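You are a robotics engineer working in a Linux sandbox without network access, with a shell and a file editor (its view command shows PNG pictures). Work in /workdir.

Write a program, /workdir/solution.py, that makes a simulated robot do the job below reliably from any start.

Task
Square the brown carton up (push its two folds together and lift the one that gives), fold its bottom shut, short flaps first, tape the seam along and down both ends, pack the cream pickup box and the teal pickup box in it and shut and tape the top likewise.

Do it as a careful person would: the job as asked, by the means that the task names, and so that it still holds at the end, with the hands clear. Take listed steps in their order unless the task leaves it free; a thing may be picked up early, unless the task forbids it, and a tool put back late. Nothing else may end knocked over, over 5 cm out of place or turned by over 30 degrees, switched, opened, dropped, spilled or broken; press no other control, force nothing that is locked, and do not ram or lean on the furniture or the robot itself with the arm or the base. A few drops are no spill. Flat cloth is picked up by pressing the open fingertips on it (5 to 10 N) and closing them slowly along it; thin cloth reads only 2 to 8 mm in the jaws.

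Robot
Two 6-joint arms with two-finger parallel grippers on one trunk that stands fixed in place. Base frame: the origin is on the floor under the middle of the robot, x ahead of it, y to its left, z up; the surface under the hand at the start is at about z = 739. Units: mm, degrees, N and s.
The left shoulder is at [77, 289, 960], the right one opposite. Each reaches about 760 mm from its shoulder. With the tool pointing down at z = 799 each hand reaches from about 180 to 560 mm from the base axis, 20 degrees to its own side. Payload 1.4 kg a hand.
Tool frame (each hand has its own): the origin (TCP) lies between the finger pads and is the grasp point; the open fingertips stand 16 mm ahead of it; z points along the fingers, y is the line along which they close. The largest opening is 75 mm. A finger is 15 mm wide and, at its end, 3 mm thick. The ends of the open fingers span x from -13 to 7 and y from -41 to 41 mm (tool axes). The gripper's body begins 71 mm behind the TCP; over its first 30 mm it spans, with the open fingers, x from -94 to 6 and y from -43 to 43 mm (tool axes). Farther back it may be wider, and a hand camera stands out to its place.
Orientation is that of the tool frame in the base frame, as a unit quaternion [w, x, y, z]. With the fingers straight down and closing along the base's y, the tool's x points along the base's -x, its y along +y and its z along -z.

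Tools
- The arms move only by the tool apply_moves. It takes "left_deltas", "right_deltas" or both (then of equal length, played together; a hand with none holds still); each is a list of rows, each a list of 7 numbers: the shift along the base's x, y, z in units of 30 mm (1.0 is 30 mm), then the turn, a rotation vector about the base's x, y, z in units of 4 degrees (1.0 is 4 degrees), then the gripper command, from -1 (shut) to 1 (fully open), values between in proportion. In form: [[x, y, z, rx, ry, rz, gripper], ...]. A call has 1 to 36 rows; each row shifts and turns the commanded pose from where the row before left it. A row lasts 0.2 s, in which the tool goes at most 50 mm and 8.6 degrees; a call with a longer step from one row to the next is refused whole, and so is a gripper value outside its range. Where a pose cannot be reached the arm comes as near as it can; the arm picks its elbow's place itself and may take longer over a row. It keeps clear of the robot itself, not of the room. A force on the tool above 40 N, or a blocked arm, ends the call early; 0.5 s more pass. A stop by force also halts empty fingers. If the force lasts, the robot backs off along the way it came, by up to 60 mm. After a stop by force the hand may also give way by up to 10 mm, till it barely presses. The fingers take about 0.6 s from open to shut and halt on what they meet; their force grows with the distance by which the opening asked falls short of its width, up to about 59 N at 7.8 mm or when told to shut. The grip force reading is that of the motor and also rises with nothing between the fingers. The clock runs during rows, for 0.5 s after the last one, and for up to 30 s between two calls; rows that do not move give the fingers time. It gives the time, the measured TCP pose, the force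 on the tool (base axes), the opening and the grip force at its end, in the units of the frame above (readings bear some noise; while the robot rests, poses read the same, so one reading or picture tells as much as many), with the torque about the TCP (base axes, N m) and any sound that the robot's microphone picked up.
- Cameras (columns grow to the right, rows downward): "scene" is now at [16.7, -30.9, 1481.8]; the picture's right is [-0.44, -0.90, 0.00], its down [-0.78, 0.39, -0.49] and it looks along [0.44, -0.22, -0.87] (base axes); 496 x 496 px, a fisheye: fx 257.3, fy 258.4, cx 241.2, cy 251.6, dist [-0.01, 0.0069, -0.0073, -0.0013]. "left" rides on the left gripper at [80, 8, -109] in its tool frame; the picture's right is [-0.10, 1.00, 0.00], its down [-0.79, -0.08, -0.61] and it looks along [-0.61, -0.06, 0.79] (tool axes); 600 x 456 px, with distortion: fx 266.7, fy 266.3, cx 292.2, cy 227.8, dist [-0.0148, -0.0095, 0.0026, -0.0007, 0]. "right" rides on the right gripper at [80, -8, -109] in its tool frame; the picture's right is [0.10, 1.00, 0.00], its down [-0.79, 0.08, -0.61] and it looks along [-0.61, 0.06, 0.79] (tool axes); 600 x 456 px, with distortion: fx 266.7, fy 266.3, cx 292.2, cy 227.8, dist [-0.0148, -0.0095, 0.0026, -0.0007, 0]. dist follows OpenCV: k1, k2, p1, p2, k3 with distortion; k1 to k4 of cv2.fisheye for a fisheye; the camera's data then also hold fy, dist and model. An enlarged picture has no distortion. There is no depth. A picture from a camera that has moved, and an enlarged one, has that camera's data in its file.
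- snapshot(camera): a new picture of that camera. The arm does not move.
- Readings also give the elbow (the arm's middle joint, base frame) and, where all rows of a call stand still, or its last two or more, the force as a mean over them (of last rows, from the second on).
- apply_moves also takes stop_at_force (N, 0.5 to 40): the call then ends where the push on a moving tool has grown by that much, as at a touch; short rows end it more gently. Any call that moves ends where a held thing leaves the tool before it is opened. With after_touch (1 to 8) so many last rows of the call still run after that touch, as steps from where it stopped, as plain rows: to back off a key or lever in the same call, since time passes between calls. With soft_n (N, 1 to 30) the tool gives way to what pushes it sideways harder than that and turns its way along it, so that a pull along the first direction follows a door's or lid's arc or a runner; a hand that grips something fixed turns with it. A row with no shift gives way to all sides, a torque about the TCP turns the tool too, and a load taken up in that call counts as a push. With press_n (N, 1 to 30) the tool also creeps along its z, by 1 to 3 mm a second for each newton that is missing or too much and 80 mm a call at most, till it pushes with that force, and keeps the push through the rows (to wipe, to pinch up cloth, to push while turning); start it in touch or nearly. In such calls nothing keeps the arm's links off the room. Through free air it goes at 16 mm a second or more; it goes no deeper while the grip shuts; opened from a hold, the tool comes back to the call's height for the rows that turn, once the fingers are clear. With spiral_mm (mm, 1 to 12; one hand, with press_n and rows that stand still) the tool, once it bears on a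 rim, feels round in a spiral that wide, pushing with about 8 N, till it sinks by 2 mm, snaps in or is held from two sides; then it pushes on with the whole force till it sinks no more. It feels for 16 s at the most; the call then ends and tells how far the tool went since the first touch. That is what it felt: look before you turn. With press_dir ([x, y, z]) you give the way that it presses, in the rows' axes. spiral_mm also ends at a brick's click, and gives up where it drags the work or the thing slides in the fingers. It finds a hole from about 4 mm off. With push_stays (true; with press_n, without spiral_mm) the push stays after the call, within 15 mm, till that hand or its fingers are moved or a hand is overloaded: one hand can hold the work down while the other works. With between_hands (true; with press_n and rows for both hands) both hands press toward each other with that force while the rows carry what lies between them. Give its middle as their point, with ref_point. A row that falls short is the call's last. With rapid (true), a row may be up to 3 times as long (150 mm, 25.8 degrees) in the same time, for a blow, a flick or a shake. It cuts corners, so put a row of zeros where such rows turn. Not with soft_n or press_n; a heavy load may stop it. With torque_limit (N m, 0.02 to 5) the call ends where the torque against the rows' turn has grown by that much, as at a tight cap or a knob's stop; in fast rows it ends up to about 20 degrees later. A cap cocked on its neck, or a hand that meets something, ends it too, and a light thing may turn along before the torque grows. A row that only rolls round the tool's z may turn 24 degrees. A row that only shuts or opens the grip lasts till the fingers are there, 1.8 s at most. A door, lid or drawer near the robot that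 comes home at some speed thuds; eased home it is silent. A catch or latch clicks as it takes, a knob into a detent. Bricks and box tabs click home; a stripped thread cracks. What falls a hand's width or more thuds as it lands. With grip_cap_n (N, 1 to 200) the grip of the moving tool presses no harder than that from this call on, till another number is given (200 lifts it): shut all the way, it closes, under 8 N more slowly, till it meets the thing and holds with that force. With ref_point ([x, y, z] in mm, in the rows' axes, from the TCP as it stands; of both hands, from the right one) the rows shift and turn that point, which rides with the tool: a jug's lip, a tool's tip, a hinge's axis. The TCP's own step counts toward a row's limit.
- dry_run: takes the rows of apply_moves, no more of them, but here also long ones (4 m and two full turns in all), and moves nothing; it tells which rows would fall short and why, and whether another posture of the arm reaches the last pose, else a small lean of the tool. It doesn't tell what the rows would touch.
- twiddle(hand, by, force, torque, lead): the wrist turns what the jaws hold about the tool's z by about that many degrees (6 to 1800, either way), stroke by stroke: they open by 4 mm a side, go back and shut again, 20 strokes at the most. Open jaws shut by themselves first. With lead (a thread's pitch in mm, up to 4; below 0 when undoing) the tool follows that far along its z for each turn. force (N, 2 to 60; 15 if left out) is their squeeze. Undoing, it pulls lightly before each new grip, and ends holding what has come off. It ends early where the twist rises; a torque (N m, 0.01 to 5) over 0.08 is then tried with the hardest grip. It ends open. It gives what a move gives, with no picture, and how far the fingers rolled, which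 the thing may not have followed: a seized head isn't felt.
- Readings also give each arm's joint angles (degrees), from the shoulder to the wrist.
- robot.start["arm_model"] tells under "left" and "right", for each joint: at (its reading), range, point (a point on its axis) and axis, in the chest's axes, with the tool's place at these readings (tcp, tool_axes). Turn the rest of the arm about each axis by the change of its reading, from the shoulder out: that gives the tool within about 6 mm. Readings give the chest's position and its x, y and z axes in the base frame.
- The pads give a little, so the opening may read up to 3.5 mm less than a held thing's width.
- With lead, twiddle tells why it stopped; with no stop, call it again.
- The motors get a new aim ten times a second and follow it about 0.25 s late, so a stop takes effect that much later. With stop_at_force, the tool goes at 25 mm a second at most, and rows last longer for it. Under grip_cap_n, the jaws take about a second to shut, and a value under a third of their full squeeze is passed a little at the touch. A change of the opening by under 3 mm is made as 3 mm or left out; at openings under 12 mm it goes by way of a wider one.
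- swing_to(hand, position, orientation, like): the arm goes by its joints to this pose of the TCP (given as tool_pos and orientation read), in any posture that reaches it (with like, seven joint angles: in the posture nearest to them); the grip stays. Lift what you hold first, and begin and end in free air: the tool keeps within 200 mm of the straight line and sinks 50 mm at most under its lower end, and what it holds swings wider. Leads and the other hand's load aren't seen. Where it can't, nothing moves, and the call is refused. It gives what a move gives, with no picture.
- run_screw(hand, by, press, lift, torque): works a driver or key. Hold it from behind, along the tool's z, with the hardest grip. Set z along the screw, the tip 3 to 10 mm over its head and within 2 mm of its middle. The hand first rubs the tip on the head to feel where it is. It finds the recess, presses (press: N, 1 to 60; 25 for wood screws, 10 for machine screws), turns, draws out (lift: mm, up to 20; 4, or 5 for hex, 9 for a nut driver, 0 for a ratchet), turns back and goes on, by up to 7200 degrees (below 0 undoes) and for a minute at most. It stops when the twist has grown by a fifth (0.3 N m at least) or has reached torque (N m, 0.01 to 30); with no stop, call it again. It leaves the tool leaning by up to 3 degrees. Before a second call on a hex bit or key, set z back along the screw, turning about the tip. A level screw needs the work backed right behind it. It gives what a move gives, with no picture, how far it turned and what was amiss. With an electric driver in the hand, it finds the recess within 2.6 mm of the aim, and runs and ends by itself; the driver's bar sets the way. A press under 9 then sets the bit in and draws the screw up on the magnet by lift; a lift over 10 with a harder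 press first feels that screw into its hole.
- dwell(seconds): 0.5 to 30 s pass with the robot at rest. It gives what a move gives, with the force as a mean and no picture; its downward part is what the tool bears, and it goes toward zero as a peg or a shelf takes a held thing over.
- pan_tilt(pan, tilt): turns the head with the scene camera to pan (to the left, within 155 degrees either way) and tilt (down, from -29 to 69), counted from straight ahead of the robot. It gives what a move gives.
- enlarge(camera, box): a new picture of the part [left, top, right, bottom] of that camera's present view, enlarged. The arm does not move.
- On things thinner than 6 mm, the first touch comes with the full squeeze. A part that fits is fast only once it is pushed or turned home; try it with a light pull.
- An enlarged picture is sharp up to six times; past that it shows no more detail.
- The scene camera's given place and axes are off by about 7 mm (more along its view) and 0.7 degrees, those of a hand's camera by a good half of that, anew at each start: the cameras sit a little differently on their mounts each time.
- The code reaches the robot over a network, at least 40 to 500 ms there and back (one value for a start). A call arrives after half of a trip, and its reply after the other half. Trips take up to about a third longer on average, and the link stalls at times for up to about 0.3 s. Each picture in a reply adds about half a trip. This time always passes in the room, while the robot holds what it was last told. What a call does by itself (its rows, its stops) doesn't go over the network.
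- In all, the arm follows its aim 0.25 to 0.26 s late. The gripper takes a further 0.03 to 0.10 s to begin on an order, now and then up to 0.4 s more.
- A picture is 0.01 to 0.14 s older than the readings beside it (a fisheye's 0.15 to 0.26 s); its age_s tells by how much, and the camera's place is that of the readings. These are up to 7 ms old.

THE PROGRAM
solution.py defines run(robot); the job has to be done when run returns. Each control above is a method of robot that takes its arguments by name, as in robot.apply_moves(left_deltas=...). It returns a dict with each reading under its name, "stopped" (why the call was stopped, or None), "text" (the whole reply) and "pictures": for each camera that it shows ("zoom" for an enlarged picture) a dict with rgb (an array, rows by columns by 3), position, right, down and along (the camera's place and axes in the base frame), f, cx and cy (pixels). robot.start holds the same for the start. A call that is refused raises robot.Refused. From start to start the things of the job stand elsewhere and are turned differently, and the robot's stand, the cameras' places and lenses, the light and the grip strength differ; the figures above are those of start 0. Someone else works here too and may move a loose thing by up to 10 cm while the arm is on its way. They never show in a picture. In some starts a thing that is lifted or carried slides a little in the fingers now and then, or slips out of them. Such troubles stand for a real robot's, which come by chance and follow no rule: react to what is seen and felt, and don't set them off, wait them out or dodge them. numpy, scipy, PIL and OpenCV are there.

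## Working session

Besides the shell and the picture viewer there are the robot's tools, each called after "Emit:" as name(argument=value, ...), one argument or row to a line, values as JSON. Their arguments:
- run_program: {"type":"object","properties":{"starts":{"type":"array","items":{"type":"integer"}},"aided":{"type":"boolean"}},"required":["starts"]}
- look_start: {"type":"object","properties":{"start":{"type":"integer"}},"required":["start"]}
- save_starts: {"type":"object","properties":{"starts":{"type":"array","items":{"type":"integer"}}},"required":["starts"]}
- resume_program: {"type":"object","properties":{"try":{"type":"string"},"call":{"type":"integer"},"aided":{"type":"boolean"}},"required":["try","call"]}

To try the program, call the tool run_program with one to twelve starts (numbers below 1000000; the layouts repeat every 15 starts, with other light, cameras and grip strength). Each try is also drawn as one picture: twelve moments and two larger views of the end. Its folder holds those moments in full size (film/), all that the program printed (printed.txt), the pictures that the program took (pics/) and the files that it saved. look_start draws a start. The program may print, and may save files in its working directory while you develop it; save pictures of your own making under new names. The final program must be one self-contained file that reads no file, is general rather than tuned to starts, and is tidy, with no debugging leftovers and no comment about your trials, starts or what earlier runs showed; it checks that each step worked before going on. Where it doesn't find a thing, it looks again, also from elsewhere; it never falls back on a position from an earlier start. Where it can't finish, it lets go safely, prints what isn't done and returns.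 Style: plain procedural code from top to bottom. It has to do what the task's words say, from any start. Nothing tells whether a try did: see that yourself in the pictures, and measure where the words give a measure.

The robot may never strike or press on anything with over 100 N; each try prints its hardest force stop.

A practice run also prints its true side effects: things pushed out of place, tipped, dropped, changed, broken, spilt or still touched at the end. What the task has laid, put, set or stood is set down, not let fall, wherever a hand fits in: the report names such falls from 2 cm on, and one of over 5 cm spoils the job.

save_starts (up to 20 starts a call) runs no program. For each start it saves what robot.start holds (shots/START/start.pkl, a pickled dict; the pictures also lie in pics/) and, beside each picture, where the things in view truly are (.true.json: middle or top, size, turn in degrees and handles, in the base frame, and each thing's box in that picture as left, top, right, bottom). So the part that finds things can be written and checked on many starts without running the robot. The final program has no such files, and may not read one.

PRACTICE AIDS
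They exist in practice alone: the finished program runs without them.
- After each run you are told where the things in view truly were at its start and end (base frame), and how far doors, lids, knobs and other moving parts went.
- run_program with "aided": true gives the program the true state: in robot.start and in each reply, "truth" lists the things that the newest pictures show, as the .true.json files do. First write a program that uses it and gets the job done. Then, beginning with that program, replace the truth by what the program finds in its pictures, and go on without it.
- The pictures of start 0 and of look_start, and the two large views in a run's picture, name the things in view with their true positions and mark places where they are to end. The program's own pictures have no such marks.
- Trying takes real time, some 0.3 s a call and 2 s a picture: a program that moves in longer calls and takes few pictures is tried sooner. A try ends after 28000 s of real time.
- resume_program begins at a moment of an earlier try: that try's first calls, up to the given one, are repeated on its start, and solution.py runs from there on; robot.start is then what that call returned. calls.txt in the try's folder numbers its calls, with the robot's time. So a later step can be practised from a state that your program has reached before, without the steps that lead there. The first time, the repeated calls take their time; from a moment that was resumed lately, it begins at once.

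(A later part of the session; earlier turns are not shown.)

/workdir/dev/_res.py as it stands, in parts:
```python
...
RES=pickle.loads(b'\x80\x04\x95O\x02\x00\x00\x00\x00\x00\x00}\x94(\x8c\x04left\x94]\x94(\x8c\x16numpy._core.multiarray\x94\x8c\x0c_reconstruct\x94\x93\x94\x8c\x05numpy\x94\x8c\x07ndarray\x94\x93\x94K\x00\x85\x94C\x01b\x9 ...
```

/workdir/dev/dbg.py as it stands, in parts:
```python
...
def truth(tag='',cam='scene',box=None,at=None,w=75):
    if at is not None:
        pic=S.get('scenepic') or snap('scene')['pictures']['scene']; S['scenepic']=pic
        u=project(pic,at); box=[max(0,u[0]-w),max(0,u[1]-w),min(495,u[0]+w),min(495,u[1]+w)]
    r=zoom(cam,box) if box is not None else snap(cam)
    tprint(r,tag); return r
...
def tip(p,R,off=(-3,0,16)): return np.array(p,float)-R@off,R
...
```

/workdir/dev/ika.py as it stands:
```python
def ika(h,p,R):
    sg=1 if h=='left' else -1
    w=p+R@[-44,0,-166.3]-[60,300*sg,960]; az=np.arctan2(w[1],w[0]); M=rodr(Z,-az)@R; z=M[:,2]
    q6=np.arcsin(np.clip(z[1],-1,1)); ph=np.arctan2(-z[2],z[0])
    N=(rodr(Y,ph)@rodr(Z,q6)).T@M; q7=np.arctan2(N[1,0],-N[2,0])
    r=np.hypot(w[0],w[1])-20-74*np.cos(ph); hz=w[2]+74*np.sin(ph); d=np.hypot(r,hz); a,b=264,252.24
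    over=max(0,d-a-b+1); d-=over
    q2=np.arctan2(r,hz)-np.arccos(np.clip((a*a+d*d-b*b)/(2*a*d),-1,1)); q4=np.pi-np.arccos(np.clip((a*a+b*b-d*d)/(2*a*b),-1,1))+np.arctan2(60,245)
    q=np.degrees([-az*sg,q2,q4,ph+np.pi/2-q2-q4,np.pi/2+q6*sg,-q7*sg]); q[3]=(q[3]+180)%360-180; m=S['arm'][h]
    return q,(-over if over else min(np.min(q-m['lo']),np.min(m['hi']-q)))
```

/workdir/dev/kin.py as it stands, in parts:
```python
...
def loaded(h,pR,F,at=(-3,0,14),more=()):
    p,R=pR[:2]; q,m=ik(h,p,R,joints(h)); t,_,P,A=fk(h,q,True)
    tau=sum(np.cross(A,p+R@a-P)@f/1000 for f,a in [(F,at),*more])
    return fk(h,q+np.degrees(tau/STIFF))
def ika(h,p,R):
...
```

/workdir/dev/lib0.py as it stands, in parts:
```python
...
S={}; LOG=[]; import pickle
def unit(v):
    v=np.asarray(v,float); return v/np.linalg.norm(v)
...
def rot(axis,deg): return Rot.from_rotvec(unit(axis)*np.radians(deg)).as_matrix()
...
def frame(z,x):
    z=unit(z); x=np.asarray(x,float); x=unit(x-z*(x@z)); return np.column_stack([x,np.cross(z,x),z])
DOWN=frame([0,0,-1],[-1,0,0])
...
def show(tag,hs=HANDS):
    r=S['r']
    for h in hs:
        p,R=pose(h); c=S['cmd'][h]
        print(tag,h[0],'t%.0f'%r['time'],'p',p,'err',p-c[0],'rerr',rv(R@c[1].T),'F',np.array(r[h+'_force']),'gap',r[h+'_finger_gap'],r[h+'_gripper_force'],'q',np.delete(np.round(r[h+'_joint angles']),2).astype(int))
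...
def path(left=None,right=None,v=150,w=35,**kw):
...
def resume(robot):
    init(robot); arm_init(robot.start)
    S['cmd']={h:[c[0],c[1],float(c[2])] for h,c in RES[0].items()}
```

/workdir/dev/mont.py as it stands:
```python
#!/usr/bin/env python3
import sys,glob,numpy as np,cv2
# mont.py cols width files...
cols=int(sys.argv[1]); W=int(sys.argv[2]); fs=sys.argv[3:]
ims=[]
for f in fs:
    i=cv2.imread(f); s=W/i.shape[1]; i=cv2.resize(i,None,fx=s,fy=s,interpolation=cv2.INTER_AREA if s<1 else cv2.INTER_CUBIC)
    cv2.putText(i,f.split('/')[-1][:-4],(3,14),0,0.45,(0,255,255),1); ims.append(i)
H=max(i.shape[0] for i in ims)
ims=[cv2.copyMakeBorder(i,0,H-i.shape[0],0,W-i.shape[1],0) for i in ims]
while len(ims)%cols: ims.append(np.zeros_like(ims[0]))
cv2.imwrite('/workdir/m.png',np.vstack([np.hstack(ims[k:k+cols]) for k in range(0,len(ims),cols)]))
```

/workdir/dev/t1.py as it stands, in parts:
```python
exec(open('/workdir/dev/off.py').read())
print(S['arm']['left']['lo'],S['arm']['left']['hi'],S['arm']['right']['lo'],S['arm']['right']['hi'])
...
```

```bash
cd /workdir/dev; for f in sq.py fl.py gun.py e2.py e3.py standup.py shortflaps.py longflaps.py e7.py res.py; do echo "#### $f"; cat $f; done
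```

```text
#### sq.py
def squeeze(c,e,pitch,F,out=0,tilt=30,roll=0,g=.8):
    a=np.cross(Z,e); o={}
    for h,n,sg in (('left',e,1),('right',-e,-1)):
        d=rot(-e,pitch)@a; R=frame(n+d*np.tan(np.radians(tilt)),d)@rot(Z,roll*sg)
        w=(g+1)*18.75+3; P=np.array([[x,y,16] for x in(-13,7) for y in(-w,w)]); k=P@R.T@n; at=P[k>k.max()-1].mean(0)
        o[h]=(*loaded(h,tip(c-n*(103.5+out),R,at),n*F+Z*(.5 if F else 0),at),g)
    return o
def seq(L): return {h:[o[h] for o in L] for h in L[0]}
#### fl.py
def flap(c,e,x,z,F=0,t=35,d=12,half=100,skew=0):
    o={}
    for h,n in (('left',e),('right',-e)):
        k=np.cross(Z,n); m=unit(n*z-Z*x); R=rot(Z,skew*(h=="right"))@frame(rot(k,-t)@-Z,-n)
        o[h]=(*loaded(h,tip(c+n*(x-half)+Z*z-k*d,R,(0,0,16)),m*F),-1)
    return o
def holder(P,s,F,yaw=50,t=40,g=.6):
    n=rot(Z,yaw)@s; R=frame(rot(np.cross(Z,n),-t)@-Z,-n)
    return (*loaded('right',tip(P,R,(5,0,16)),-Z*F,(5,0,16)),g)
def track(T,Fmax=12,v=60):
    o={}
    for h,t in T.items():
        d=ika(h,*S['cmd'][h][:2])[0]-ika(h,*pose(h))[0]; d*=min(1,Fmax/(.01+np.linalg.norm(S['r'][h+'_force'])))
        q=ika(h,*t[:2])[0]; p0,R0=fk(h,q); p1,R1=fk(h,q+d); o[h]=[(t[0]+p1-p0,R1@R0.T@t[1],*t[2:])]
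    return path(**o,v=v)
#### gun.py
BETA=15
RT=frame([np.sin(np.radians(BETA)),0,-np.cos(np.radians(BETA))],[1,0,0])   # tool in gun frame
PT=np.array([48,0,-8.]); ROLLER=np.array([233,-33,0.]); COM=np.array([100,15,-3.])
def gunload(p,R,F=(0,0,0)): return loaded('left',(p,R),np.array(F,float),RT.T@(ROLLER-PT),[(Z*5.1,RT.T@(COM-PT))])
def gunpose(roller,s,lean,F=(0,0,0)):
    s=unit(s); v=np.cross(Z,s); G=rot(v,lean)@np.column_stack([-Z,-s,v])
    return gunload(np.array(roller,float)+G@(PT-ROLLER),G@RT,F)
def gprint(tag):
    g=TR.get('red tape gun'); p,R=pose('left'); G=R@RT.T
    print(tag,'tilt',g['tilt'],'h',G.T@(g['handles'][0]-p)+PT,'c',G.T@(g['centre']-p)+PT,'F',S['r']['left_force'],S['r']['left_finger_gap'],'roller',p+G@(ROLLER-PT))
#### e2.py
def run(robot):
    init(robot); arm_init(robot.start); tprint(robot.start,'s')
    robot.pan_tilt(pan=5,tilt=62)
    g=TR['red tape gun']; zt=g['foot_top_z'][0]; G=rot(Z,g['yaw']); p=g['handles'][0]+G@PT; R=G@RT
    mv(left=(p+Z*120,R,.4),right=([330,-300,950],DOWN,1))
    mv(left=(p-Z*3,R),v=60)
    mv(left=(None,None,-1))
    mv(left=gunload(p+Z*200,R),v=80); truth('',cam='left'); gprint('up')
    A=np.array([340,40,zt+12+12.]); s=rot(Z,75)@X
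    Rr=rot(Z,100)@rot(Y,-35)@DOWN
    mv(left=gunpose(A+Z*80+s*100,s,20),right=tip([370,-60,zt+40],Rr)); mv(left=gunpose(A+Z*30,s,20),right=loaded('right',tip([370,-60,zt+10],Rr),-Z*10))
    def look(tag):
        r=truth('',at=A+s*60,w=50); gprint(tag); snap('right')
    look('above')
    mv(left=gunpose(A,s,20,-Z*4),v=30); look('press')
    mv(left=gunpose(A+s*70,s,20,-Z*4),v=30); look('roll')
    mv(left=gunpose(A+Z*20+s*140,s,20),v=30); look('lift')
    mv(left=gunpose(A+Z*20+s*140,s,-15),v=30); look('tilt')
    mv(left=gunpose(A+Z*40+s*140,s,-35),v=30); look('tilt')
    mv(left=gunpose(A+Z*100+s*140,s,-35),v=30); look('up')
    print([k for k in TR])
#### e3.py
def run(robot):
    init(robot); arm_init(robot.start); tprint(robot.start,'s')
    robot.pan_tilt(pan=5,tilt=62)
    mv(left=([300,330,950],DOWN,-1),right=([300,-330,950],DOWN,-1))
    zt=TR['cream pickup box']['foot_top_z'][0]
    tl,tr,zl,zr=42,5,-3,1
    yaw=TR['inside']['yaw']; e=rot(Z,yaw)@X; a=np.cross(Z,e)
    c=(np.array(TR['inside']['top'])+e*70+a*40); c[2]=zt
    R0=rot(Z,yaw+90)@DOWN; Rl=rot(a,-tl)@R0; Rr=rot(a,tr)@R0
    L=c-e*170+Z*zl; Rp=c+e*170+Z*zr
    mv(left=tip(L-e*15+Z*30,Rl),right=tip(Rp+e*15+Z*30,Rr))
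    mv(left=tip(L-e*15-Z*3,Rl),right=tip(Rp+e*15-Z*3,Rr),v=40)
    mv(left=loaded('left',tip(L-e*3,Rl),e*4-Z*4),right=loaded('right',tip(Rp+e*3,Rr),-e*4),v=30)
    for F,ur in [(20,0),(20,30)]:
        mv(left=loaded('left',tip(L-e*3,Rl),e*F-Z*8),right=loaded('right',tip(Rp+e*3+Z*ur,Rr),-e*F),v=30,hold=1)
    truth('',at=c,w=90)
    piv=Rp-e*140
    def arc(th,F,r): return loaded('right',tip(piv+rot(a,-th)@e*r+e*3-Z*min(20,th/3),rot(a,th*.4)@Rr),-e*F)
    for th,F,r in ((18,12,140),(30,6,140),(45,3,140),(62,2,140)):
        mv(left=loaded('left',tip(L-e*3,Rl),e*(F+1)-Z*5),right=arc(th,F,r),v=60)
    truth('62',at=c,w=90)
    mv(right=arc(40,0,140),v=60); mv(right=arc(22,0,170),v=60)
    truth('rel',at=c,w=90)
    Rv=rot(a,30)@R0
    def vee(th,fe,fz,up=0,out=0):
        K=piv+Z*2.5+rot(a,-th)@e*140; t=np.radians(max(th,60))
        ta=np.interp(th,[115,165],[30,3]); s,k=np.sin(np.radians(ta)),np.cos(np.radians(ta))
        d=np.interp(th,[115,140],[-43.2-21.5/np.tan(min(t,2))+3.5,-30])
        return loaded('right',tip(K+e*(out+d+25*k)+Z*(up+3.5-25*s),rot(a,ta)@R0),-e*fe-Z*fz,(-3,25,16))
    th0=TR['left wall']['now']
    mv(right=(*vee(th0,0,0,40,25),1/3)); mv(right=vee(th0,0,0,5,15),v=60)
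    Rl2=rot(a,-14)@Rl
    for th,fe,fz,up in ((35,1,0,5),(50,3,0,3),(65,4,1,0),(80,5,3,0),(95,5,5,0),(105,4,8,0),(115,2.5,10,0)):
        mv(left=loaded('left',tip(L-e*3,Rl2),e*(fe)-Z*4),right=vee(th,fe,fz,up),v=60)
        if th>90: truth('%d'%th,at=c,w=90); show('',['right'])
    mv(left=loaded('left',tip(L-e*3,Rl2),-Z*3),right=vee(122,0.5,11),v=60)
    truth('122',at=c,w=90); show('',['right'])
    mv(left=(S['cmd']['left'][0]-e*130+Z*130,))
    for th,fz in ((135,9),(150,7),(165,7)):
        mv(right=vee(th-7,0,fz),v=60); mv(right=vee(th,0,fz),v=60); truth('th%d'%th,at=c,w=90); show('',['right'])
    robot.dwell(seconds=5); truth('dw',at=c,w=90)
    for th,fz in ((150,4),(135,3),(120,2),(105,1),(90,0),(75,0),(60,0)):
        mv(right=vee(th+7,0,fz),v=60); mv(right=vee(th,0,fz),v=60); truth('th%d'%th,at=c,w=90); show('',['right'])
    mv(right=(S['cmd']['right'][0]+e*80+Z*50,),v=50)
    truth('end',at=c,w=90)
#### standup.py
def run(robot):
    resume(robot); zt=738; c=np.array([340,125,zt+0.]); e=rot(Z,-83)@X; a=np.cross(Z,e)
    piv=c+a*117.5; f0=35; R0=frame(rot(Z,30)@a,e)
    def at(f,gap,back=0):
        Q=rot(-e,max(f,f0)); edge=piv+rot(-e,f)@(Z*145-a*235)
        return edge+Q@(a*(22-back)+Z*gap/2),Q@R0,gap/37.5-1
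    p,R,g=at(0,75); p=p-Z*12
    path(left=[([300,380,980],DOWN,1)]*3,right=[(p-a*40+Z*60+e*100,R,1),(p-a*45+e*20,R,1),(p,R,1)]); truth('',at=c+Z*80,w=110)
    path(right=[at(f,g) for f,g in ((5,75),(15,65),(25,45),(32,25),(35,0),(35,0),(35,0))],v=80); show('',['right']); truth('',at=c+Z*80,w=110)
    p1,R1,_=at(90,0); c1=piv+a*73.5; c2=np.array([380,20,zt]); L=[]
    for s in np.linspace(0,1,8):
        p,R,_=at(35+55*s,0); L.append((p+Z*15+(c2-c1)*s,R))
    path(right=L); truth('',at=c2+Z*80,w=110)
    Q=rot(Z,-7)
    path(right=[(c2+Q@(p1-c1)+Z*15,Q@R1),(c2+Q@(p1-c1)-Z*8,Q@R1)],v=40); show('',['right']); truth('',at=c2+Z*80,w=110)
    path(right=[(None,None,0)]*3+[(S['cmd']['right'][0]-Q@R1@Z*70,)]); truth('',at=c2+Z*80,w=110)
#### shortflaps.py
def flap(c,e,x,z,F=0,t=35,d=12):
    o={}
    for h,n in (('left',e),('right',-e)):
        k=np.cross(Z,n); m=unit(n*z-Z*x); R=frame(rot(k,-t)@-Z,-n)
        o[h]=(*loaded(h,tip(c+n*(x-100)+Z*z-k*d,R,(0,0,16)),m*F),-1)
    return o
def run(robot):
    resume(robot); zt=738; c=np.array([378,33,zt+157.5]); e=rot(Z,-91.7)@X
    path(**seq([flap(c,e,-25,110),flap(c,e,-25,55)]))
    for w in ((5,55,4),(35,50,4),(52,30,4),(58,0,4),(50,-28,4),(38,-45,4)):
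        path(**seq([flap(c,e,*w)]),v=60); print(tp('left'),S['r']['left_force'],tp('right'),S['r']['right_force']); truth(w,at=c,w=80)
    path(**seq([flap(c,e,*w) for w in ((48,-28),(52,0),(48,30),(30,70),(-20,110))]),v=60); truth('rel',at=c,w=80)
    robot.dwell(seconds=10); truth('rel',at=c,w=80)
#### longflaps.py
def run(robot):
    resume(robot); zt=738; c=np.array([378,33,zt+161.5]); e=rot(Z,-89)@X; c2=np.array([390,30,zt+161.5])
    def pin(c,e,up,g): return c+np.cross(Z,e)*73+Z*(48+up),frame(-Z-e*.75,e),g
    path(left=[([300,330,1000],DOWN)]*2,right=[pin(c,e,55,.4),pin(c,e,0,.4)])
    path(right=[pin(c,e,0,-1)]*4+[pin(c+(c2-c)*s,rot(Z,-61*s)@e,16,-1) for s in np.linspace(0,1,8)]+[pin(c2,rot(Z,-61)@e,-3,-1)],v=80)
    e=rot(Z,-61)@e; c=c2; s=-e; a=np.cross(Z,e)
    path(right=[pin(c,e,-3,0)]*4+[pin(c,e,55,0)]); truth('',at=c,w=80)
    c[:2]=(np.array(TR['front bottom flap']['pivot'])+TR['back bottom flap']['pivot'])[:2]/2; s=unit(TR['front bottom flap']['axis']); s*=np.sign(s[0]); a=np.cross(s,Z); print(c,s)
    k=dict(t=52,d=0,half=72,skew=-28)
    path(**seq([flap(c,a,-35,95,**k),flap(c,a,-25,55,**k)]))
    for w in ((5,55,5),(35,50,5),(50,30,6),(52,2,6)):
        path(**seq([flap(c,a,*w,**k)]),v=60); print(tp('left'),S['r']['left_force'],tp('right'),S['r']['right_force']); truth(w,at=c,w=80)
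    path(**seq([flap(c,a,*w,**k) for w in ((48,30),(30,70),(-35,95))]),v=60); truth('rel',at=c,w=80)
    P=c+s*40+Z*2
    path(left=[([300,330,1000],DOWN)],right=[holder(P+Z*70,s,0,30,g=1)])
    for w in (holder(P+Z*20,s,4,30,g=1),holder(P+Z*8,s,8,40,g=.8),holder(P,s,12),holder(P,s,16)):
        path(right=[w],v=40); show('',['right']); truth('',at=c,w=80)
#### e7.py
def run(robot):
    resume(robot); zt=738; c=np.array([397,27,899.5]); s=rot(Z,28)@X; a=np.cross(s,Z)
    k=dict(t=52,d=0,half=72,skew=-28)
    path(**seq([flap(c,a,-35,95,**k),flap(c,a,-25,55,**k)]))
    for i,w in enumerate(((-5,57),(5,57),(12,57),(20,56),(28,53),(36,48),(43,41),(48,32),(52,22),(54,12),(54,4))):
        track(flap(c,a,*w,**k))
        if i%2==0: print(tp('left'),S['r']['left_force'],tp('right'),S['r']['right_force']); truth(w,at=c,w=80)
    robot.dwell(seconds=15)
    path(**seq([flap(c,a,*w,**k) for w in ((48,30),(30,70),(-35,95))]),v=60); truth('rel',at=c,w=80)
    P=c+s*40+Z*2
    path(left=[([300,330,1000],DOWN)],right=[holder(P+Z*70,s,0,30,g=1)])
    for w in (holder(P+Z*20,s,4,30,g=1),holder(P+Z*8,s,8,40,g=.8),holder(P,s,12),holder(P,s,16)):
        path(right=[w],v=40); show('',['right']); truth('',at=c,w=80)
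#### res.py
#!/usr/bin/env python3
# res.py run call -> dev/_res.py with the commanded poses at that call
import sys,pickle,glob,numpy as np
d=glob.glob('/workdir/runs/%s*'%sys.argv[1])[0]; n=int(sys.argv[2])
t=[float(l.split()[1]) for l in open(d+'/calls.txt') if l.split() and l.split()[0]==str(n)][0]
L=[l for l in pickle.load(open(d+'/log.pkl','rb')) if l[1]['time']<=t+.11][-1]
print(d,t,L[1]['time'])
open('/workdir/dev/_res.py','w').write('import pickle\nRES=pickle.loads(%r)\n'%pickle.dumps((L[0],L[2] if len(L)>2 else None)))
```

View /workdir/start0/pics/000_scene.png

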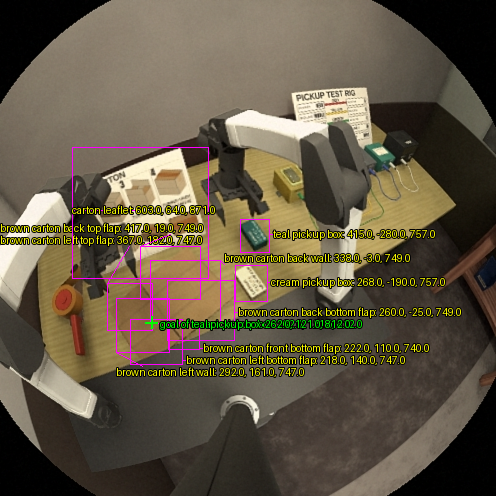

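```bash
cd /workdir/dev; cat off.py fake.py; cat > scan3.py <<'E'
exec(open('off.py').read())
print(S['arm']['right']['lo'],S['arm']['right']['hi'])
def pf(c,s,k,th,al,r=50,ins=22):
    f=Z*np.cos(np.radians(th))-k*np.sin(np.radians(th)); a=np.radians(al)
    R=frame(s*np.cos(a)-f*np.sin(a),-f); return c+k*70+f*r-s*(97-ins)-R@[-3,0,16],R
for zc in (900,835):
  for c in ([400,30],[380,0],[420,60]):
    for psi in (30,45,60,75):
        s=rot(Z,psi)@X; v=np.cross(Z,s); o=[]
        for al in (5,15,25):
            o.append([int(min(ika('right',*pf(np.r_[c,zc],s,k,th,al,ins=i))[1] for th in (0,40,80) for i in (22,-20))) for k in (v,-v)])
        print(zc,c,psi,o)
E
python3 scan3.py
```

```text
import pickle
exec(open('/workdir/dev/lib0.py').read()); exec(open('/workdir/dev/kin.py').read())
st=pickle.load(open('/workdir/shots/2/start.pkl','rb')); arm_init(st); S['r']=st
import json,glob
def loadpic(f):
    p=json.load(open(f[:-4]+'.json'))
    p={k:(np.array(v,float) if isinstance(v,list) else v) for k,v in p.items()}
    p['rgb']=cv2.imread(f)[:,:,::-1].copy(); return p
def ray0(p,u,v): return unit(p['along']+p['right']*(u-p['cx'])/p['f']+p['down']*(v-p['cy'])/p['f'])
def onz0(p,u,v,z):
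    d=ray0(p,u,v); return p['position']+d*(z-p['position'][2])/d[2]
exec(open('/workdir/dev/cam.py').read())
exec(open('/workdir/dev/ika.py').read()); exec(open('/workdir/dev/dbg.py').read())
# offline dry run of solution.py against a perfect robot; truth is frozen
import sys,pickle,numpy as np,json,glob,os
src=open('/workdir/solution.py').read(); g={}; exec(src,g); os.chdir('/tmp')
st=pickle.load(open('/workdir/shots/7/start.pkl','rb'))
TRU=eval(sys.argv[1]) if len(sys.argv)>1 else {}
base={t['name'].replace('brown carton ',''):t for t in json.load(open(glob.glob('/workdir/shots/7/pics/*scene*.true.json')[0]))['things']}
for k,v in TRU.items(): base.setdefault(k,{'name':k}).update(v)
st['truth']=list(base.values())
class Rb:
    start=st
    def __init__(s):
        s.p={h:[np.array(st[h+'_tool_pos']),g['q2R'](st[h+'_orientation'])] for h in('left','right')}
        if 'RES' in g:
            s.p={h:list(c[:2]) for h,c in g['RES'][0].items()}; s.start=s.rep()
    def rep(s,**k):
        r=dict(st); r['stopped']=None; r['text']=''
        for h,(p,R) in s.p.items(): r[h+'_tool_pos']=list(p); r[h+'_orientation']=g['R2q'](R)
        return r
    def apply_moves(s,**k):
        for h in s.p:
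            for row in k.get(h+'_deltas',[]): s.p[h]=[s.p[h][0]+np.array(row[:3])*30,g['frv'](np.array(row[3:6])*4)@s.p[h][1]]
        return s.rep()
    snapshot=enlarge=pan_tilt=dwell=rep
import builtins
g['print']=lambda *a,**k: builtins.print(*a,'line',sys._getframe(2).f_lineno-src[:src.index('def run(')].count('\n'),**k) if '!!' in str(a[0]) else None
g['run'](Rb()); print('fake ok')
[-148.  -88.    2.  -88.    2. -118.] [173. 118. 175.  88. 178. 118.]
900 [400, 30] 30 [[-35, -21], [-29, -6], [-20, 11]]
900 [400, 30] 45 [[-34, -36], [-21, -23], [-7, -9]]
900 [400, 30] 60 [[-19, -33], [-4, -29], [14, -20]]
900 [400, 30] 75 [[-2, -17], [5, -17], [2, -16]]
900 [380, 0] 30 [[-54, -32], [-47, -13], [-32, 7]]
900 [380, 0] 45 [[-51, -56], [-31, -37], [-12, -18]]
900 [380, 0] 60 [[-26, -49], [-7, -46], [9, -35]]
900 [380, 0] 75 [[-4, -23], [1, -25], [-2, -26]]
900 [420, 60] 30 [[-22, -12], [-18, 0], [-11, 15]]
900 [420, 60] 45 [[-23, -23], [-13, -13], [-2, -2]]
900 [420, 60] 60 [[-12, -22], [0, -18], [15, -11]]
900 [420, 60] 75 [[1, -11], [9, -10], [2, -9]]
835 [400, 30] 30 [[-53, -38], [-50, -23], [-42, -4]]
835 [400, 30] 45 [[-53, -54], [-41, -43], [-27, -29]]
835 [400, 30] 60 [[-36, -52], [-21, -50], [0, -43]]
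835 [400, 30] 75 [[-15, -34], [5, -36], [2, -37]]
835 [380, 0] 30 [[-70, -50], [-67, -33], [-57, -9]]
835 [380, 0] 45 [[-68, -71], [-53, -59], [-35, -42]]
835 [380, 0] 60 [[-44, -66], [-25, -66], [-1, -59]]
835 [380, 0] 75 [[-19, -41], [1, -46], [2, -50]]
835 [420, 60] 30 [[-40, -28], [-37, -15], [-30, 1]]
835 [420, 60] 45 [[-41, -41], [-31, -31], [-19, -19]]
835 [420, 60] 60 [[-28, -40], [-15, -37], [1, -30]]
835 [420, 60] 75 [[-10, -26], [8, -27], [2, -27]]
```

```bash
cd /workdir; cat runs/031*/printed.txt | cut -c1-220; echo; cat runs/030*/printed.txt | cut -c1-200 | head -20; ls runs/031*/pics | head -40
```

```text
[353.6  93.1 950. ] [-1.4, 0.7, 0.2] [430.1 -37.6 949. ] [2.2, -0.3, -0.4]
  T (-5, 57) bbf=-0.7 btf=1.2 bw=92.8 fbf=-1.4 ftf=0.4 lbf=93.0 ltf=0.8 lw=87.2 rbf=92.1 rw=87.2 C [366.0, 92.0, 854.0] yaw -152.0 tilt 90
[368.6  84.5 955.6] [-2.4, 3.4, -0.5] [432.8 -28.5 960.8] [4.4, -1.8, 0.8]
  T (12, 57) bbf=6.7 btf=1.2 bw=92.8 fbf=5.7 ftf=0.4 lbf=93.0 ltf=0.8 lw=87.2 rbf=92.1 rw=87.2 C [370.0, 92.0, 854.0] yaw -154.0 tilt 90
[373.9  71.1 949.9] [-4.1, 6.7, 0.5] [423.4 -14.5 957.9] [2.1, -5.4, 0.5]
  T (28, 53) bbf=28.6 btf=1.2 bw=92.8 fbf=12.2 ftf=-0.5 lbf=93.0 ltf=0.8 lw=87.2 rbf=92.1 rw=87.2 C [373.0, 83.0, 854.0] yaw -154.0 tilt 89
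[387.6  48.6 950.2] [-3.0, 6.0, 2.2] [409.5   5.8 944.9] [3.8, -4.6, 3.1]
  T (43, 41) bbf=57.9 btf=1.1 bw=92.6 fbf=36.8 lbf=93.0 ltf=0.8 lw=87.4 rbf=92.1 rw=87.4 C [375.0, 79.0, 854.0] yaw -156.0 tilt 90
[386.1  35.3 928.2] [0.1, 0.5, 0.1] [400.2  18.4 930.8] [-0.5, 0.5, 0.4]
  T (52, 22) bbf=28.1 btf=1.4 bw=92.7 fbf=15.3 ftf=-1.2 lbf=92.9 ltf=0.8 lw=87.3 rbf=92.1 rw=87.3 C [393.0, 40.0, 854.0] yaw -158.0 tilt 90
[389.   42.1 905.2] [1.0, 0.0, 0.8] [406.4  15.2 913.4] [-0.8, 0.9, 3.9]
  T (54, 4) bbf=35.1 btf=1.8 bw=92.7 fbf=15.3 ftf=-1.0 lbf=92.9 ltf=0.8 lw=87.3 rbf=92.1 rw=87.3 C [394.0, 36.0, 858.0] yaw -158.0 tilt 92
  T rel bbf=28.6 btf=1.6 bw=92.8 fbf=15.3 ftf=-0.6 lbf=92.9 ltf=0.8 lw=87.2 rbf=92.0 rw=87.2 C [393.0, 40.0, 854.0] yaw -158.0 tilt 90
 r t177 p [419.7  31.  926.8] err [ 2.6  2.2 13.2] rerr [ 0.8 -0.7  0.1] F [-0.4  1.   3.8] gap 75.1 0.0 q [ 40  27  87  31  79 -14]
  T  bbf=29.0 btf=1.6 bw=92.8 fbf=15.3 ftf=-0.6 lbf=92.9 ltf=0.8 lw=87.2 rbf=92.0 rw=87.2 C [393.0, 40.0, 855.0] yaw -158.0 tilt 90
 r t178 p [406.5  23.9 908.9] err [-0.2  7.8 27.2] rerr [ 1.6 -1.7 -1.5] F [-3.3  0.7  7.8] gap 68.1 0.5 q [ 39  29  87  35  74 -21]
  T  bbf=40.9 btf=10.9 bw=92.8 fbf=14.6 ftf=-0.6 lbf=98.5 ltf=0.8 lw=87.2 rbf=92.0 rw=87.2 C [394.0, 20.0, 854.0] yaw -154.0 tilt 90
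 r t180 p [406.1  18.2 906.1] err [ 7.5 13.9 48.8] rerr [ 3.6 -3.1 -3.9] F [-5.2 -2.6 14.6] gap 60.3 0.8 q [ 38  31  84  40  69 -29]
  T  bbf=41.8 btf=4.3 bw=92.8 fbf=13.2 lbf=99.3 ltf=2.7 lw=87.2 rbf=92.0 rw=87.2 C [394.0, 13.0, 854.0] yaw -148.0 tilt 90
 r t181 p [405.7  17.4 904.9] err [19.5 26.  64.4] rerr [ 6.6 -6.  -3.4] F [-2.8 -0.5 19.2] gap 60.3 1.3 q [ 38  32  83  41  69 -29]
  T  bbf=41.4 btf=4.3 bw=92.8 fbf=13.5 lbf=99.5 ltf=2.7 lw=87.2 rbf=92.0 rw=87.2 C [394.0, 13.0, 854.0] yaw -148.0 tilt 90

  T  bbf=-1.0 btf=1.2 bw=92.8 fbf=-1.4 ftf=0.4 lbf=93.0 ltf=0.8 lw=87.2 rbf=92.1 rw=87.2 C [366.0, 91.0, 854.0] yaw -152.0 tilt 90
[397.   27.  899.5] [0.9 0.5 0. ]
[368.7  82.  960.5] [-3.9, 5.7, 1.3] [425.8 -24.2 955.8] [4.3, -2.6, 0.9]
  T (5, 55, 5) bbf=10.1 btf=1.2 bw=92.8 fbf=10.9 ftf=0.4 lbf=93.0 ltf=0.8 lw=87.2 rbf=92.1 rw=87.2 C [366.0, 93.0, 854.0] yaw -153.0 tilt 90
[366.9  78.9 926.6] [-3.1, 8.5, 1.4] [427.6 -14.  943.2] [5.5, -6.5, 1.8]
  T (35, 50, 5) bbf=30.1 btf=2.3 bw=92.8 fbf=7.7 ftf=-0.7 lbf=93.0 ltf=0.8 lw=87.2 rbf=92.1 rw=87.2 C [371.0, 87.0, 854.0] yaw -154.0 tilt 90
[368.   74.1 907.9] [-5.1, 10.3, 7.5] [423.5  -6.3 929.6] [4.6, -6.0, 5.9]
  T (50, 30, 6) bbf=59.5 btf=6.8 bw=92.8 fbf=3.2 ftf=-4.8 lbf=93.0 ltf=0.8 lw=87.2 rbf=92.1 rw=87.2 C [373.0, 82.0, 854.0] yaw -154.0 tilt 90
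[379.   56.8 889.1] [-0.8, 0.3, 0.7] [408.8   9.6 904.1] [0.3, 0.4, 3.9]
  T (52, 2, 6) bbf=90.4 btf=5.5 bw=92.8 fbf=1.4 ftf=-0.7 lbf=93.0 ltf=0.8 lw=87.2 rbf=92.1 rw=87.2 C [385.0, 58.0, 854.0] yaw -156.0 tilt 90
  T rel bbf=46.1 btf=6.0 bw=92.8 fbf=1.5 ftf=-0.6 lbf=93.0 ltf=0.8 lw=87.2 rbf=92.1 rw=87.2 C [387.0, 55.0, 854.0] yaw -156.0 tilt 90
 r t156 p [417.6  35.  926.3] err [ 0.5  6.2 12.7] rerr [ 1.5 -0.6  0.2] F [ 0.1 -1.   3.8] gap 75.1 0.0 q [ 40  27  88  30  78 -14]
  T  bbf=46.0 btf=6.5 bw=92.8 fbf=1.9 ftf=-1.0 lbf=92.9 ltf=0.8 lw=87.2 rbf=92.1 rw=87.2 C [388.0, 36.0, 854.0] yaw -153.0 tilt 90
 r t158 p [415.7  41.9 924.6] err [ 9.  25.7 42.9] rerr [ 6.7 -3.9 -0.4] F [-1.   1.2  9.7] gap 68.1 0.8 q [ 39  28  86  31  71 -21]
  T  bbf=46.0 btf=6.5 bw=92.7 fbf=4.7 ftf=-1.0 lbf=92.9 ltf=0.8 lw=87.3 rbf=92.1 rw=87.3 C [390.0, 35.0, 854.0] yaw -153.0 tilt 90
STOP stopped in row 4 (right hand): the force on the tool passed its limit at 40 N (the readings are from after the stop); the commanded pose is now the measured one
 r t159 p [411.3  37.9 913.6] err [0. 0. 0.] rerr [0. 0. 0.] F [ 1.3 -0.7  1.2] gap 59.9 0.1 q [ 39  30  86  34  68 -25]
  T  bbf=51.6 btf=6.1 bw=92.7 fbf=1.5 ftf=-0.8 lbf=97.6 ltf=1.4 lw=87.3 rbf=92.1 rw=87.3 C [393.0, 20.0, 854.0] yaw -150.0 tilt 90
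 r t162 p [410.4  30.3 907.6] err [24.1 38.8 67.1] rerr [10.7 -7.6 -1.3] F [-0.9  1.4 18.5] gap 60.7 2.3 q [ 38  32  84  37  66 -30]
  T  bbf=49.9 btf=7.1 bw=92.3 fbf=6.3 ftf=-1.3 lbf=99.4 ltf=1.5 lw=87.7 rbf=92.1 rw=87.7 C [392.0, 18.0, 854.0] yaw -150.0 tilt 90
127_zoom.json
127_zoom.png
130_scene.json
130_scene.png
131_zoom.json
131_zoom.png
134_zoom.json
134_zoom.png
137_zoom.json
137_zoom.png
140_zoom.json
140_zoom.png
144_zoom.json
144_zoom.png
147_zoom.json
147_zoom.png
151_zoom.json
151_zoom.png
155_zoom.json
155_zoom.png
157_zoom.json
157_zoom.png
159_zoom.json
159_zoom.png
161_zoom.json
161_zoom.png
```

```bash
cd /workdir/dev; cat >> fl.py <<'E'
def back(P,n,F,t=47,d=45,h='right',Fh=0):
    R=frame(n*np.sin(np.radians(t))-Z*np.cos(np.radians(t)),Z); at=np.array([-13,0,16])+d*unit([-72,0,-81])
    return (*loaded(h,tip(P,R,at),-Z*F+Fh,at),-1)
def edge(c,k,th,r=70.5): return c+k*71.5+r*(Z*np.cos(np.radians(th))-k*np.sin(np.radians(th)))
E
cat > e8.py <<'E'
def run(robot):
    resume(robot); zt=738; c=np.array([397,27,899.5]); s=rot(Z,28)@X; v=np.cross(Z,s); n=rot(Z,-5)@v
    p,R,_=back(edge(c,-v,0)+Z*50,n,0,52)
    path(right=[(S['cmd']['right'][0]+Z*40-Y*100,None,-1),(p-Y*50+Z*30,rot(Z,-40)@DOWN),(p,R)]); truth('',at=c,w=90)
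    path(right=[back(edge(c,-v,0)+Z*12,n,0,52)]); truth('',at=c,w=60)
    for th,F,t in ((0,3,52),(15,4,52),(30,4,52),(50,5,50),(70,6,48),(90,7,47)):
        path(right=[back(edge(c,-v,th),n,F,t,Fh=v*(th>0))],v=50); show('',['right']); truth(th,at=c,w=80)
    path(right=[back(edge(c,-v,th),n,F,t) for th,F,t in((70,3,48),(50,0,50))]+[back(edge(c,-v,50)+Z*60,n,0),back(edge(c,v,0)+Z*30,n,0,40,35)],v=80); truth('rel',at=c,w=80)
    for th,F,t in ((0,3,40),(15,4,42),(30,4,44),(50,6,46),(70,10,47),(90,14,47)):
        path(right=[back(edge(c,v,th),n,F,t,35,Fh=-v*(th>0))],v=50); show('',['right']); truth(th,at=c,w=80)
E
python3 res.py 030 100; ./mk.sh _res.py lib0.py kin.py cam.py dbg.py sq.py fl.py e8.py; python3 fake.py
```

```text
/workdir/runs/030_start7 137.3 137.1
!!! reach (np.float64(-39.643328388927785), 'right', 1, array([ 29.8,  47. ,  20.9, 112.1,  90. ,  69.8])) line 4
fake ok
```

```bash
cd /workdir/dev; sed -i 's/(p-Y\*50+Z\*30,rot(Z,-40)@DOWN)/(p-Y*50+Z*20,frame(rot(Z,60)@X-Z,rot(Z,150)@X-Z))/' e8.py; ./mk.sh _res.py lib0.py kin.py cam.py dbg.py sq.py fl.py e8.py; python3 fake.py; cat > /tmp/a.py <<'E'
exec(open('/workdir/dev/off.py').read()); exec(open('/workdir/dev/fl.py').read()); exec(open('/workdir/dev/_res.py').read())
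print(ika('right',*RES[0]['right'][:2]))
c=np.array([397,27,899.5]); s=rot(Z,28)@X; v=np.cross(Z,s); n=rot(Z,-5)@v
p,R,_=back(edge(c,-v,0)+Z*50,n,0,52); print(ika('right',p,R), ika('right',p-Y*50+Z*20,frame(rot(Z,60)@X-Z,rot(Z,150)@X-Z)))
for z in (900,836):
  for az in (70,85,100,115,130,145): print(z,az,ika('right',*back(np.array([397,27,z]),rot(Z,az)@X,0)[:2]))
E
python3 /tmp/a.py
```

```text
!!! reach (np.float64(1.6677374647126726), 'right', 2, array([20.5, 42.5, 54.4, 86.3, 38.1, 85.9])) line 4
fake ok
(array([37.1, 16. , 86. , 41.3, 94.2,  5.7]), np.float64(46.70682506686603))
(array([20.4, 42.5, 54.4, 86.4, 38.1, 85.8]), np.float64(1.6367733621428897)) (array([23.5, 11.1, 84.2, 45.9, 65.2, 27.2]), np.float64(42.087075329039436))
900 70 (array([ 36.8,  22.4, 117.3,  -1.7,  66.4, 155.9]), np.float64(-37.9352900069143))
900 85 (array([ 33.6,  26.7, 109.1,  10.4,  55.2, 139.5]), np.float64(-21.51869466854191))
900 100 (array([ 31.6,  33.2,  96.7,  28.5,  47.2, 120.1]), np.float64(-2.1390816467441027))
900 115 (array([30.7, 42.6, 79.6, 51.7, 43.3, 98.3]), np.float64(19.664079747700768))
900 130 (array([30.8, 55.4, 56.6, 77.7, 43.8, 76.7]), np.float64(10.323456612216319))
900 145 (array([ 31.7,  74.5,  20.9, 107.6,  47.8,  57.8]), np.float64(-0.005481981398247626))
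836 70 (array([ 36.8,  32.2, 121. , -15.1,  66.4, 155.9]), np.float64(-37.935290105305626))
836 85 (array([ 33.6,  35.3, 113. ,  -2.2,  55.2, 139.5]), np.float64(-21.518694793258362))
836 100 (array([ 31.6,  40.6, 101. ,  16.8,  47.2, 120.1]), np.float64(-2.139081812660237))
836 115 (array([30.7, 48.7, 84.5, 40.7, 43.3, 98.3]), np.float64(19.664079539776452))
836 130 (array([30.8, 60. , 62.9, 66.9, 43.8, 76.7]), np.float64(21.140715395319802))
836 145 (array([31.7, 78.4, 27.3, 97.3, 47.8, 57.8]), np.float64(-9.282251254263826))
```

Emit:
resume_program(
  try="030_start7",
  call=100,
  aided=true,
)

```text
start 7: the program ran to its end; ended at 164 s after 31 calls; force stops 0; side effects: carton back bottom is still touched; carton front bottom is still touched; picture: runs/032_start7/film.png
truly, at the start (base frame, mm): cream pickup box middle [253.0, -195.0, 755.0], turned -36.0 degrees; brown carton inside top [299.0, 141.0, 811.0], turned -77.0 degrees; teal pickup box middle [374.0, -220.0, 755.0], turned -57.0 degrees; brown carton left wall middle [331.0, 179.0, 746.0], turned to 2.0 degrees (shut 90.0, open 0.0); brown carton left bottom flap middle [255.0, 162.0, 746.0], turned to 0.0 degrees (shut 90.0, open 0.0); brown carton front bottom flap middle [258.0, 132.0, 740.0], turned to 0.0 degrees (shut 90.0, open 0.0); brown carton left top flap middle [406.0, 197.0, 746.0], turned to 0.0 degrees (shut 90.0, open 0.0); brown carton front top flap middle [417.0, 168.0, 740.0], turned to 0.0 degrees (shut 90.0, open 0.0); brown carton back wall middle [369.0, 14.0, 748.0], turned to 178.0 degrees (shut 90.0, open 0.0); brown carton back bottom flap middle [290.0, -5.0, 748.0], turned to 0.0 degrees (shut 90.0, open 0.0); brown carton back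 top flap middle [449.0, 32.0, 748.0], turned to 0.0 degrees (shut 90.0, open 0.0); carton leaflet middle [648.0, -24.0, 871.0], turned -101.0 degrees; red tape gun middle [413.0, 458.0, 767.0], turned -29.0 degrees; green jack plug middle [481.0, -459.0, 780.0], turned -93.0 degrees
truly, at the end (base frame, mm): brown carton middle [372.0, 74.0, 854.0], turned -151.0 degrees; cream pickup box middle [253.0, -195.0, 755.0], turned -36.0 degrees; brown carton inside top [408.0, 10.0, 892.0], turned -151.0 degrees; teal pickup box middle [336.0, -289.0, 755.0], turned -56.0 degrees; brown carton front bottom flap middle [373.0, 73.0, 935.0], turned to -1.7 degrees (shut 90.0, open 0.0); brown carton left bottom flap middle [464.0, 42.0, 892.0], turned to 92.9 degrees (shut 90.0, open 0.0); brown carton right bottom flap middle [349.0, -23.0, 893.0], turned to 92.1 degrees (shut 90.0, open 0.0); brown carton back bottom flap middle [427.0, -31.0, 920.0], turned to 49.9 degrees (shut 90.0, open 0.0); brown carton left wall middle [495.0, 59.0, 852.0], turned to 88.9 degrees (shut 90.0, open 0.0); brown carton right wall middle [317.0, -39.0, 852.0], turned to 88.9 degrees (shut 90.0, open 0.0); brown carton back wall middle [440.0, -53.0, 850.0], turned to 91.1 degrees (shut 90.0, open 0.0); brown carton front top flap middle [370.0, 78.0, 773.0], turned to -4.3 degrees (shut 90.0, open 0.0); brown carton left top flap middle [493.0, 60.0, 775.0], turned to 2.6 degrees (shut 90.0, open 0.0); brown carton right top flap middle [315.0, -38.0, 775.0], turned to -1.2 degrees (shut 90.0, open 0.0); brown carton back top flap middle [433.0, -41.0, 771.0], turned to 19.4 degrees (shut 90.0, open 0.0); red tape gun middle [414.0, 459.0, 767.0], turned -29.0 degrees
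truly, parts that move: brown carton left wall turns from 90 (shut) to 0 (open) degrees: 2 at the start, 2 to 89 on the way, 88.9 at the end; brown carton left bottom flap turns from 90 (shut) to 0 (open) degrees: 0 at the start, 0 to 93 on the way, 92.9 at the end; brown carton front bottom flap turns from 90 (shut) to 0 (open) degrees: 0 at the start, -1.7 to 6 on the way, -1.7 at the end; brown carton left top flap turns from 90 (shut) to 0 (open) degrees: 0 at the start, 0 to 2.6 on the way, 2.6 at the end; brown carton front top flap turns from 90 (shut) to 0 (open) degrees: 0 at the start, -4.3 to 7.2 on the way, -4.3 at the end; brown carton back wall turns from 90 (shut) to 0 (open) degrees: 178 at the start, 91 to 178 on the way, 91.1 at the end; brown carton back bottom flap turns from 90 (shut) to 0 (open) degrees: 0 at the start, -1 to 70.1 on the way, 49.9 at the end; brown carton back top flap turns from 90 (shut) to 0 (open) degrees: 0 at the start, -2.5 to 19.4 on the way, 19.4 at the end
r [ 9.6  6.2 40.9] rerr [ 7.2 -1.9  0.1] F [ 2.  -1.5  9.6] gap 0.0 42.0 q [27 39 74 60 37 97]
  T 50 bbf=25.0 btf=-2.5 bw=91.0 fbf=-1.4 ftf=7.2 lbf=93.0 ltf=0.8 lw=89.0 rbf=92.1 rw=89.0 C [358.0, 109.0, 854.0] yaw -152.0 tilt 90
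 r t150 p [383.9  70.1 959.5] err [ 6.3 15.  43.9] rerr [ 8.1 -2.9  1.3] F [0.8 1.6 7. ] gap 0.0 41.2 q [ 30  40  78  52  40 100]
  T 70 bbf=54.8 btf=3.3 bw=91.0 fbf=-1.4 ftf=1.4 lbf=93.0 ltf=0.8 lw=89.0 rbf=92.1 rw=89.0 C [362.0, 102.0, 854.0] yaw -152.0 tilt 90
 r t151 p [383.7  74.8 941.5] err [10.1 18.  55.2] rerr [ 8.6 -2.8  0.5] F [ 2.5  0.4 14.4] gap 0.0 41.4 q [ 31  41  80  49  41 102]
  T 90 bbf=70.1 btf=6.7 bw=91.0 fbf=-1.4 ftf=0.9 lbf=93.0 ltf=0.8 lw=89.0 rbf=92.1 rw=89.0 C [364.0, 98.0, 854.0] yaw -152.0 tilt 90
  T rel bbf=35.3 btf=1.1 bw=92.8 fbf=-1.4 ftf=0.6 lbf=92.9 ltf=0.8 lw=87.2 rbf=92.1 rw=87.2 C [362.0, 99.0, 854.0] yaw -152.0 tilt 90
 r t157 p [351.6 121.9 987.4] err [ 2.2  4.9 18.2] rerr [ 2.5 -0.1  0.5] F [1.6 0.3 4.9] gap 0.0 41.3 q [ 40  39  66  62  52 112]
  T 0 bbf=35.3 btf=1.1 bw=92.8 fbf=-1.4 ftf=0.6 lbf=92.9 ltf=0.8 lw=87.2 rbf=92.1 rw=87.2 C [361.0, 100.0, 854.0] yaw -152.0 tilt 89
 r t158 p [357.5 112.9 987.3] err [-3.1 16.8 26. ] rerr [ 5.4 -0.8  1.4] F [1.4 2.2 5.2] gap 0.0 41.9 q [ 38  38  69  59  49 110]
  T 15 bbf=35.3 btf=1.2 bw=92.8 fbf=2.1 ftf=0.6 lbf=92.9 ltf=0.8 lw=87.2 rbf=92.1 rw=87.2 C [362.0, 99.0, 854.0] yaw -152.0 tilt 90
 r t159 p [364.  100.6 986.7] err [-4.6 19.7 30.9] rerr [ 6.3 -0.4  1.7] F [-2.   2.9  6.2] gap 0.0 41.5 q [ 36  38  72  58  46 107]
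  T 30 bbf=36.2 btf=7.0 bw=92.7 fbf=6.0 ftf=-1.1 lbf=92.9 ltf=0.8 lw=87.3 rbf=92.1 rw=87.3 C [365.0, 92.0, 854.0] yaw -152.0 tilt 90
 r t160 p [368.9  87.6 986. ] err [-7.4 26.8 54.5] rerr [ 9.5 -0.9  2.4] F [-2.5  2.3 11.9] gap 0.0 40.7 q [ 34  38  74  57  42 104]
  T 50 bbf=41.1 btf=16.7 bw=92.2 fbf=2.9 ftf=-1.7 lbf=92.9 ltf=0.8 lw=87.8 rbf=92.1 rw=87.8 C [370.0, 79.0, 854.0] yaw -151.0 tilt 91
 r t162 p [369.7  83.4 984.4] err [-8.7 40.8 92.5] rerr [15.8 -2.1  3.2] F [-5.1  3.2 17.9] gap 0.0 41.4 q [ 32  38  77  54  38 102]
  T 70 bbf=46.1 btf=19.4 bw=91.8 ftf=-3.8 lbf=92.9 ltf=1.6 lw=88.2 rbf=92.1 rtf=-0.4 rw=88.2 C [372.0, 75.0, 854.0] yaw -151.0 tilt 92
 r t164 p [368.   82.7 977.8] err [ -6.7  52.6 127.9] rerr [21.6 -2.8  3.5] F [-7.2  2.6 25.9] gap 0.0 41.6 q [ 32  38  80  50  36 101]
  T 90 bbf=49.8 btf=19.4 bw=91.1 fbf=-1.7 ftf=-4.3 lbf=92.9 ltf=2.6 lw=88.9 rbf=92.1 rtf=-1.2 rw=88.9 C [372.0, 74.0, 854.0] yaw -151.0 tilt 92
```

```bash
cd /workdir; head -9 runs/032*/printed.txt | cut -c1-200; python3 dev/mont.py 4 1400 $(ls runs/032*/pics/*zoom.png | sed -n '2p;3p;6p;8p;10p;12p;13p;15p')
```

```text
!!! reach (np.float64(1.6677374647126726), 'right', 2, array([20.5, 42.5, 54.4, 86.3, 38.1, 85.9]))
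  T  bbf=-1.0 btf=1.2 bw=92.8 fbf=-1.4 ftf=0.4 lbf=93.0 ltf=0.8 lw=87.2 rbf=92.1 rw=87.2 C [366.0, 91.0, 854.0] yaw -152.0 tilt 90
  T  bbf=-1.0 btf=1.2 bw=92.8 fbf=-1.4 ftf=0.4 lbf=93.0 ltf=0.8 lw=87.2 rbf=92.1 rw=87.2 C [366.0, 91.0, 854.0] yaw -152.0 tilt 90
 r t145 p [414.9   3.  989.8] err [ 0.2  4.8 11.1] rerr [ 1.5 -0.5  0.4] F [-1.2 -1.1  2. ] gap 0.0 41.6 q [21 43 65 76 39 86]
  T 0 bbf=-0.8 btf=1.1 bw=92.8 fbf=-1.4 ftf=0.4 lbf=93.0 ltf=0.8 lw=87.2 rbf=92.1 rw=87.2 C [366.0, 92.0, 854.0] yaw -152.0 tilt 90
 r t146 p [409.   15.6 990.1] err [ 5.3 -0.1 17.5] rerr [ 2.7 -0.8 -0.6] F [ 0.7 -1.8  5. ] gap 0.0 41.6 q [22 41 68 71 38 90]
  T 15 bbf=6.1 btf=-1.0 bw=92.8 fbf=-1.4 ftf=2.5 lbf=93.0 ltf=0.8 lw=87.2 rbf=92.1 rw=87.2 C [365.0, 94.0, 854.0] yaw -152.0 tilt 90
 r t147 p [404.6  30.6 990. ] err [ 9.3  0.1 24.8] rerr [ 4.  -1.7 -0.5] F [ 2.1 -2.1  6.9] gap 0.0 41.8 q [24 40 71 66 37 93]
  T 30 bbf=10.0 btf=-2.0 bw=91.8 fbf=-1.4 ftf=4.0 lbf=93.0 ltf=0.8 lw=88.2 rbf=92.1 rw=88.2 C [361.0, 104.0, 854.0] yaw -152.0 tilt 90
```

View /workdir/m.png

```text
read_image /workdir/m.png failed: ret.returncode=1, ret.stderr=b'convert: the picture is 5600x2800 pixels; each side may be at most 4096\n'
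```

```bash
cd /workdir; python3 dev/mont.py 4 330 $(ls runs/032*/pics/*zoom.png | sed -n '2p;3p;6p;8p;10p;12p;13p;15p')
```

```text
(no output)
```

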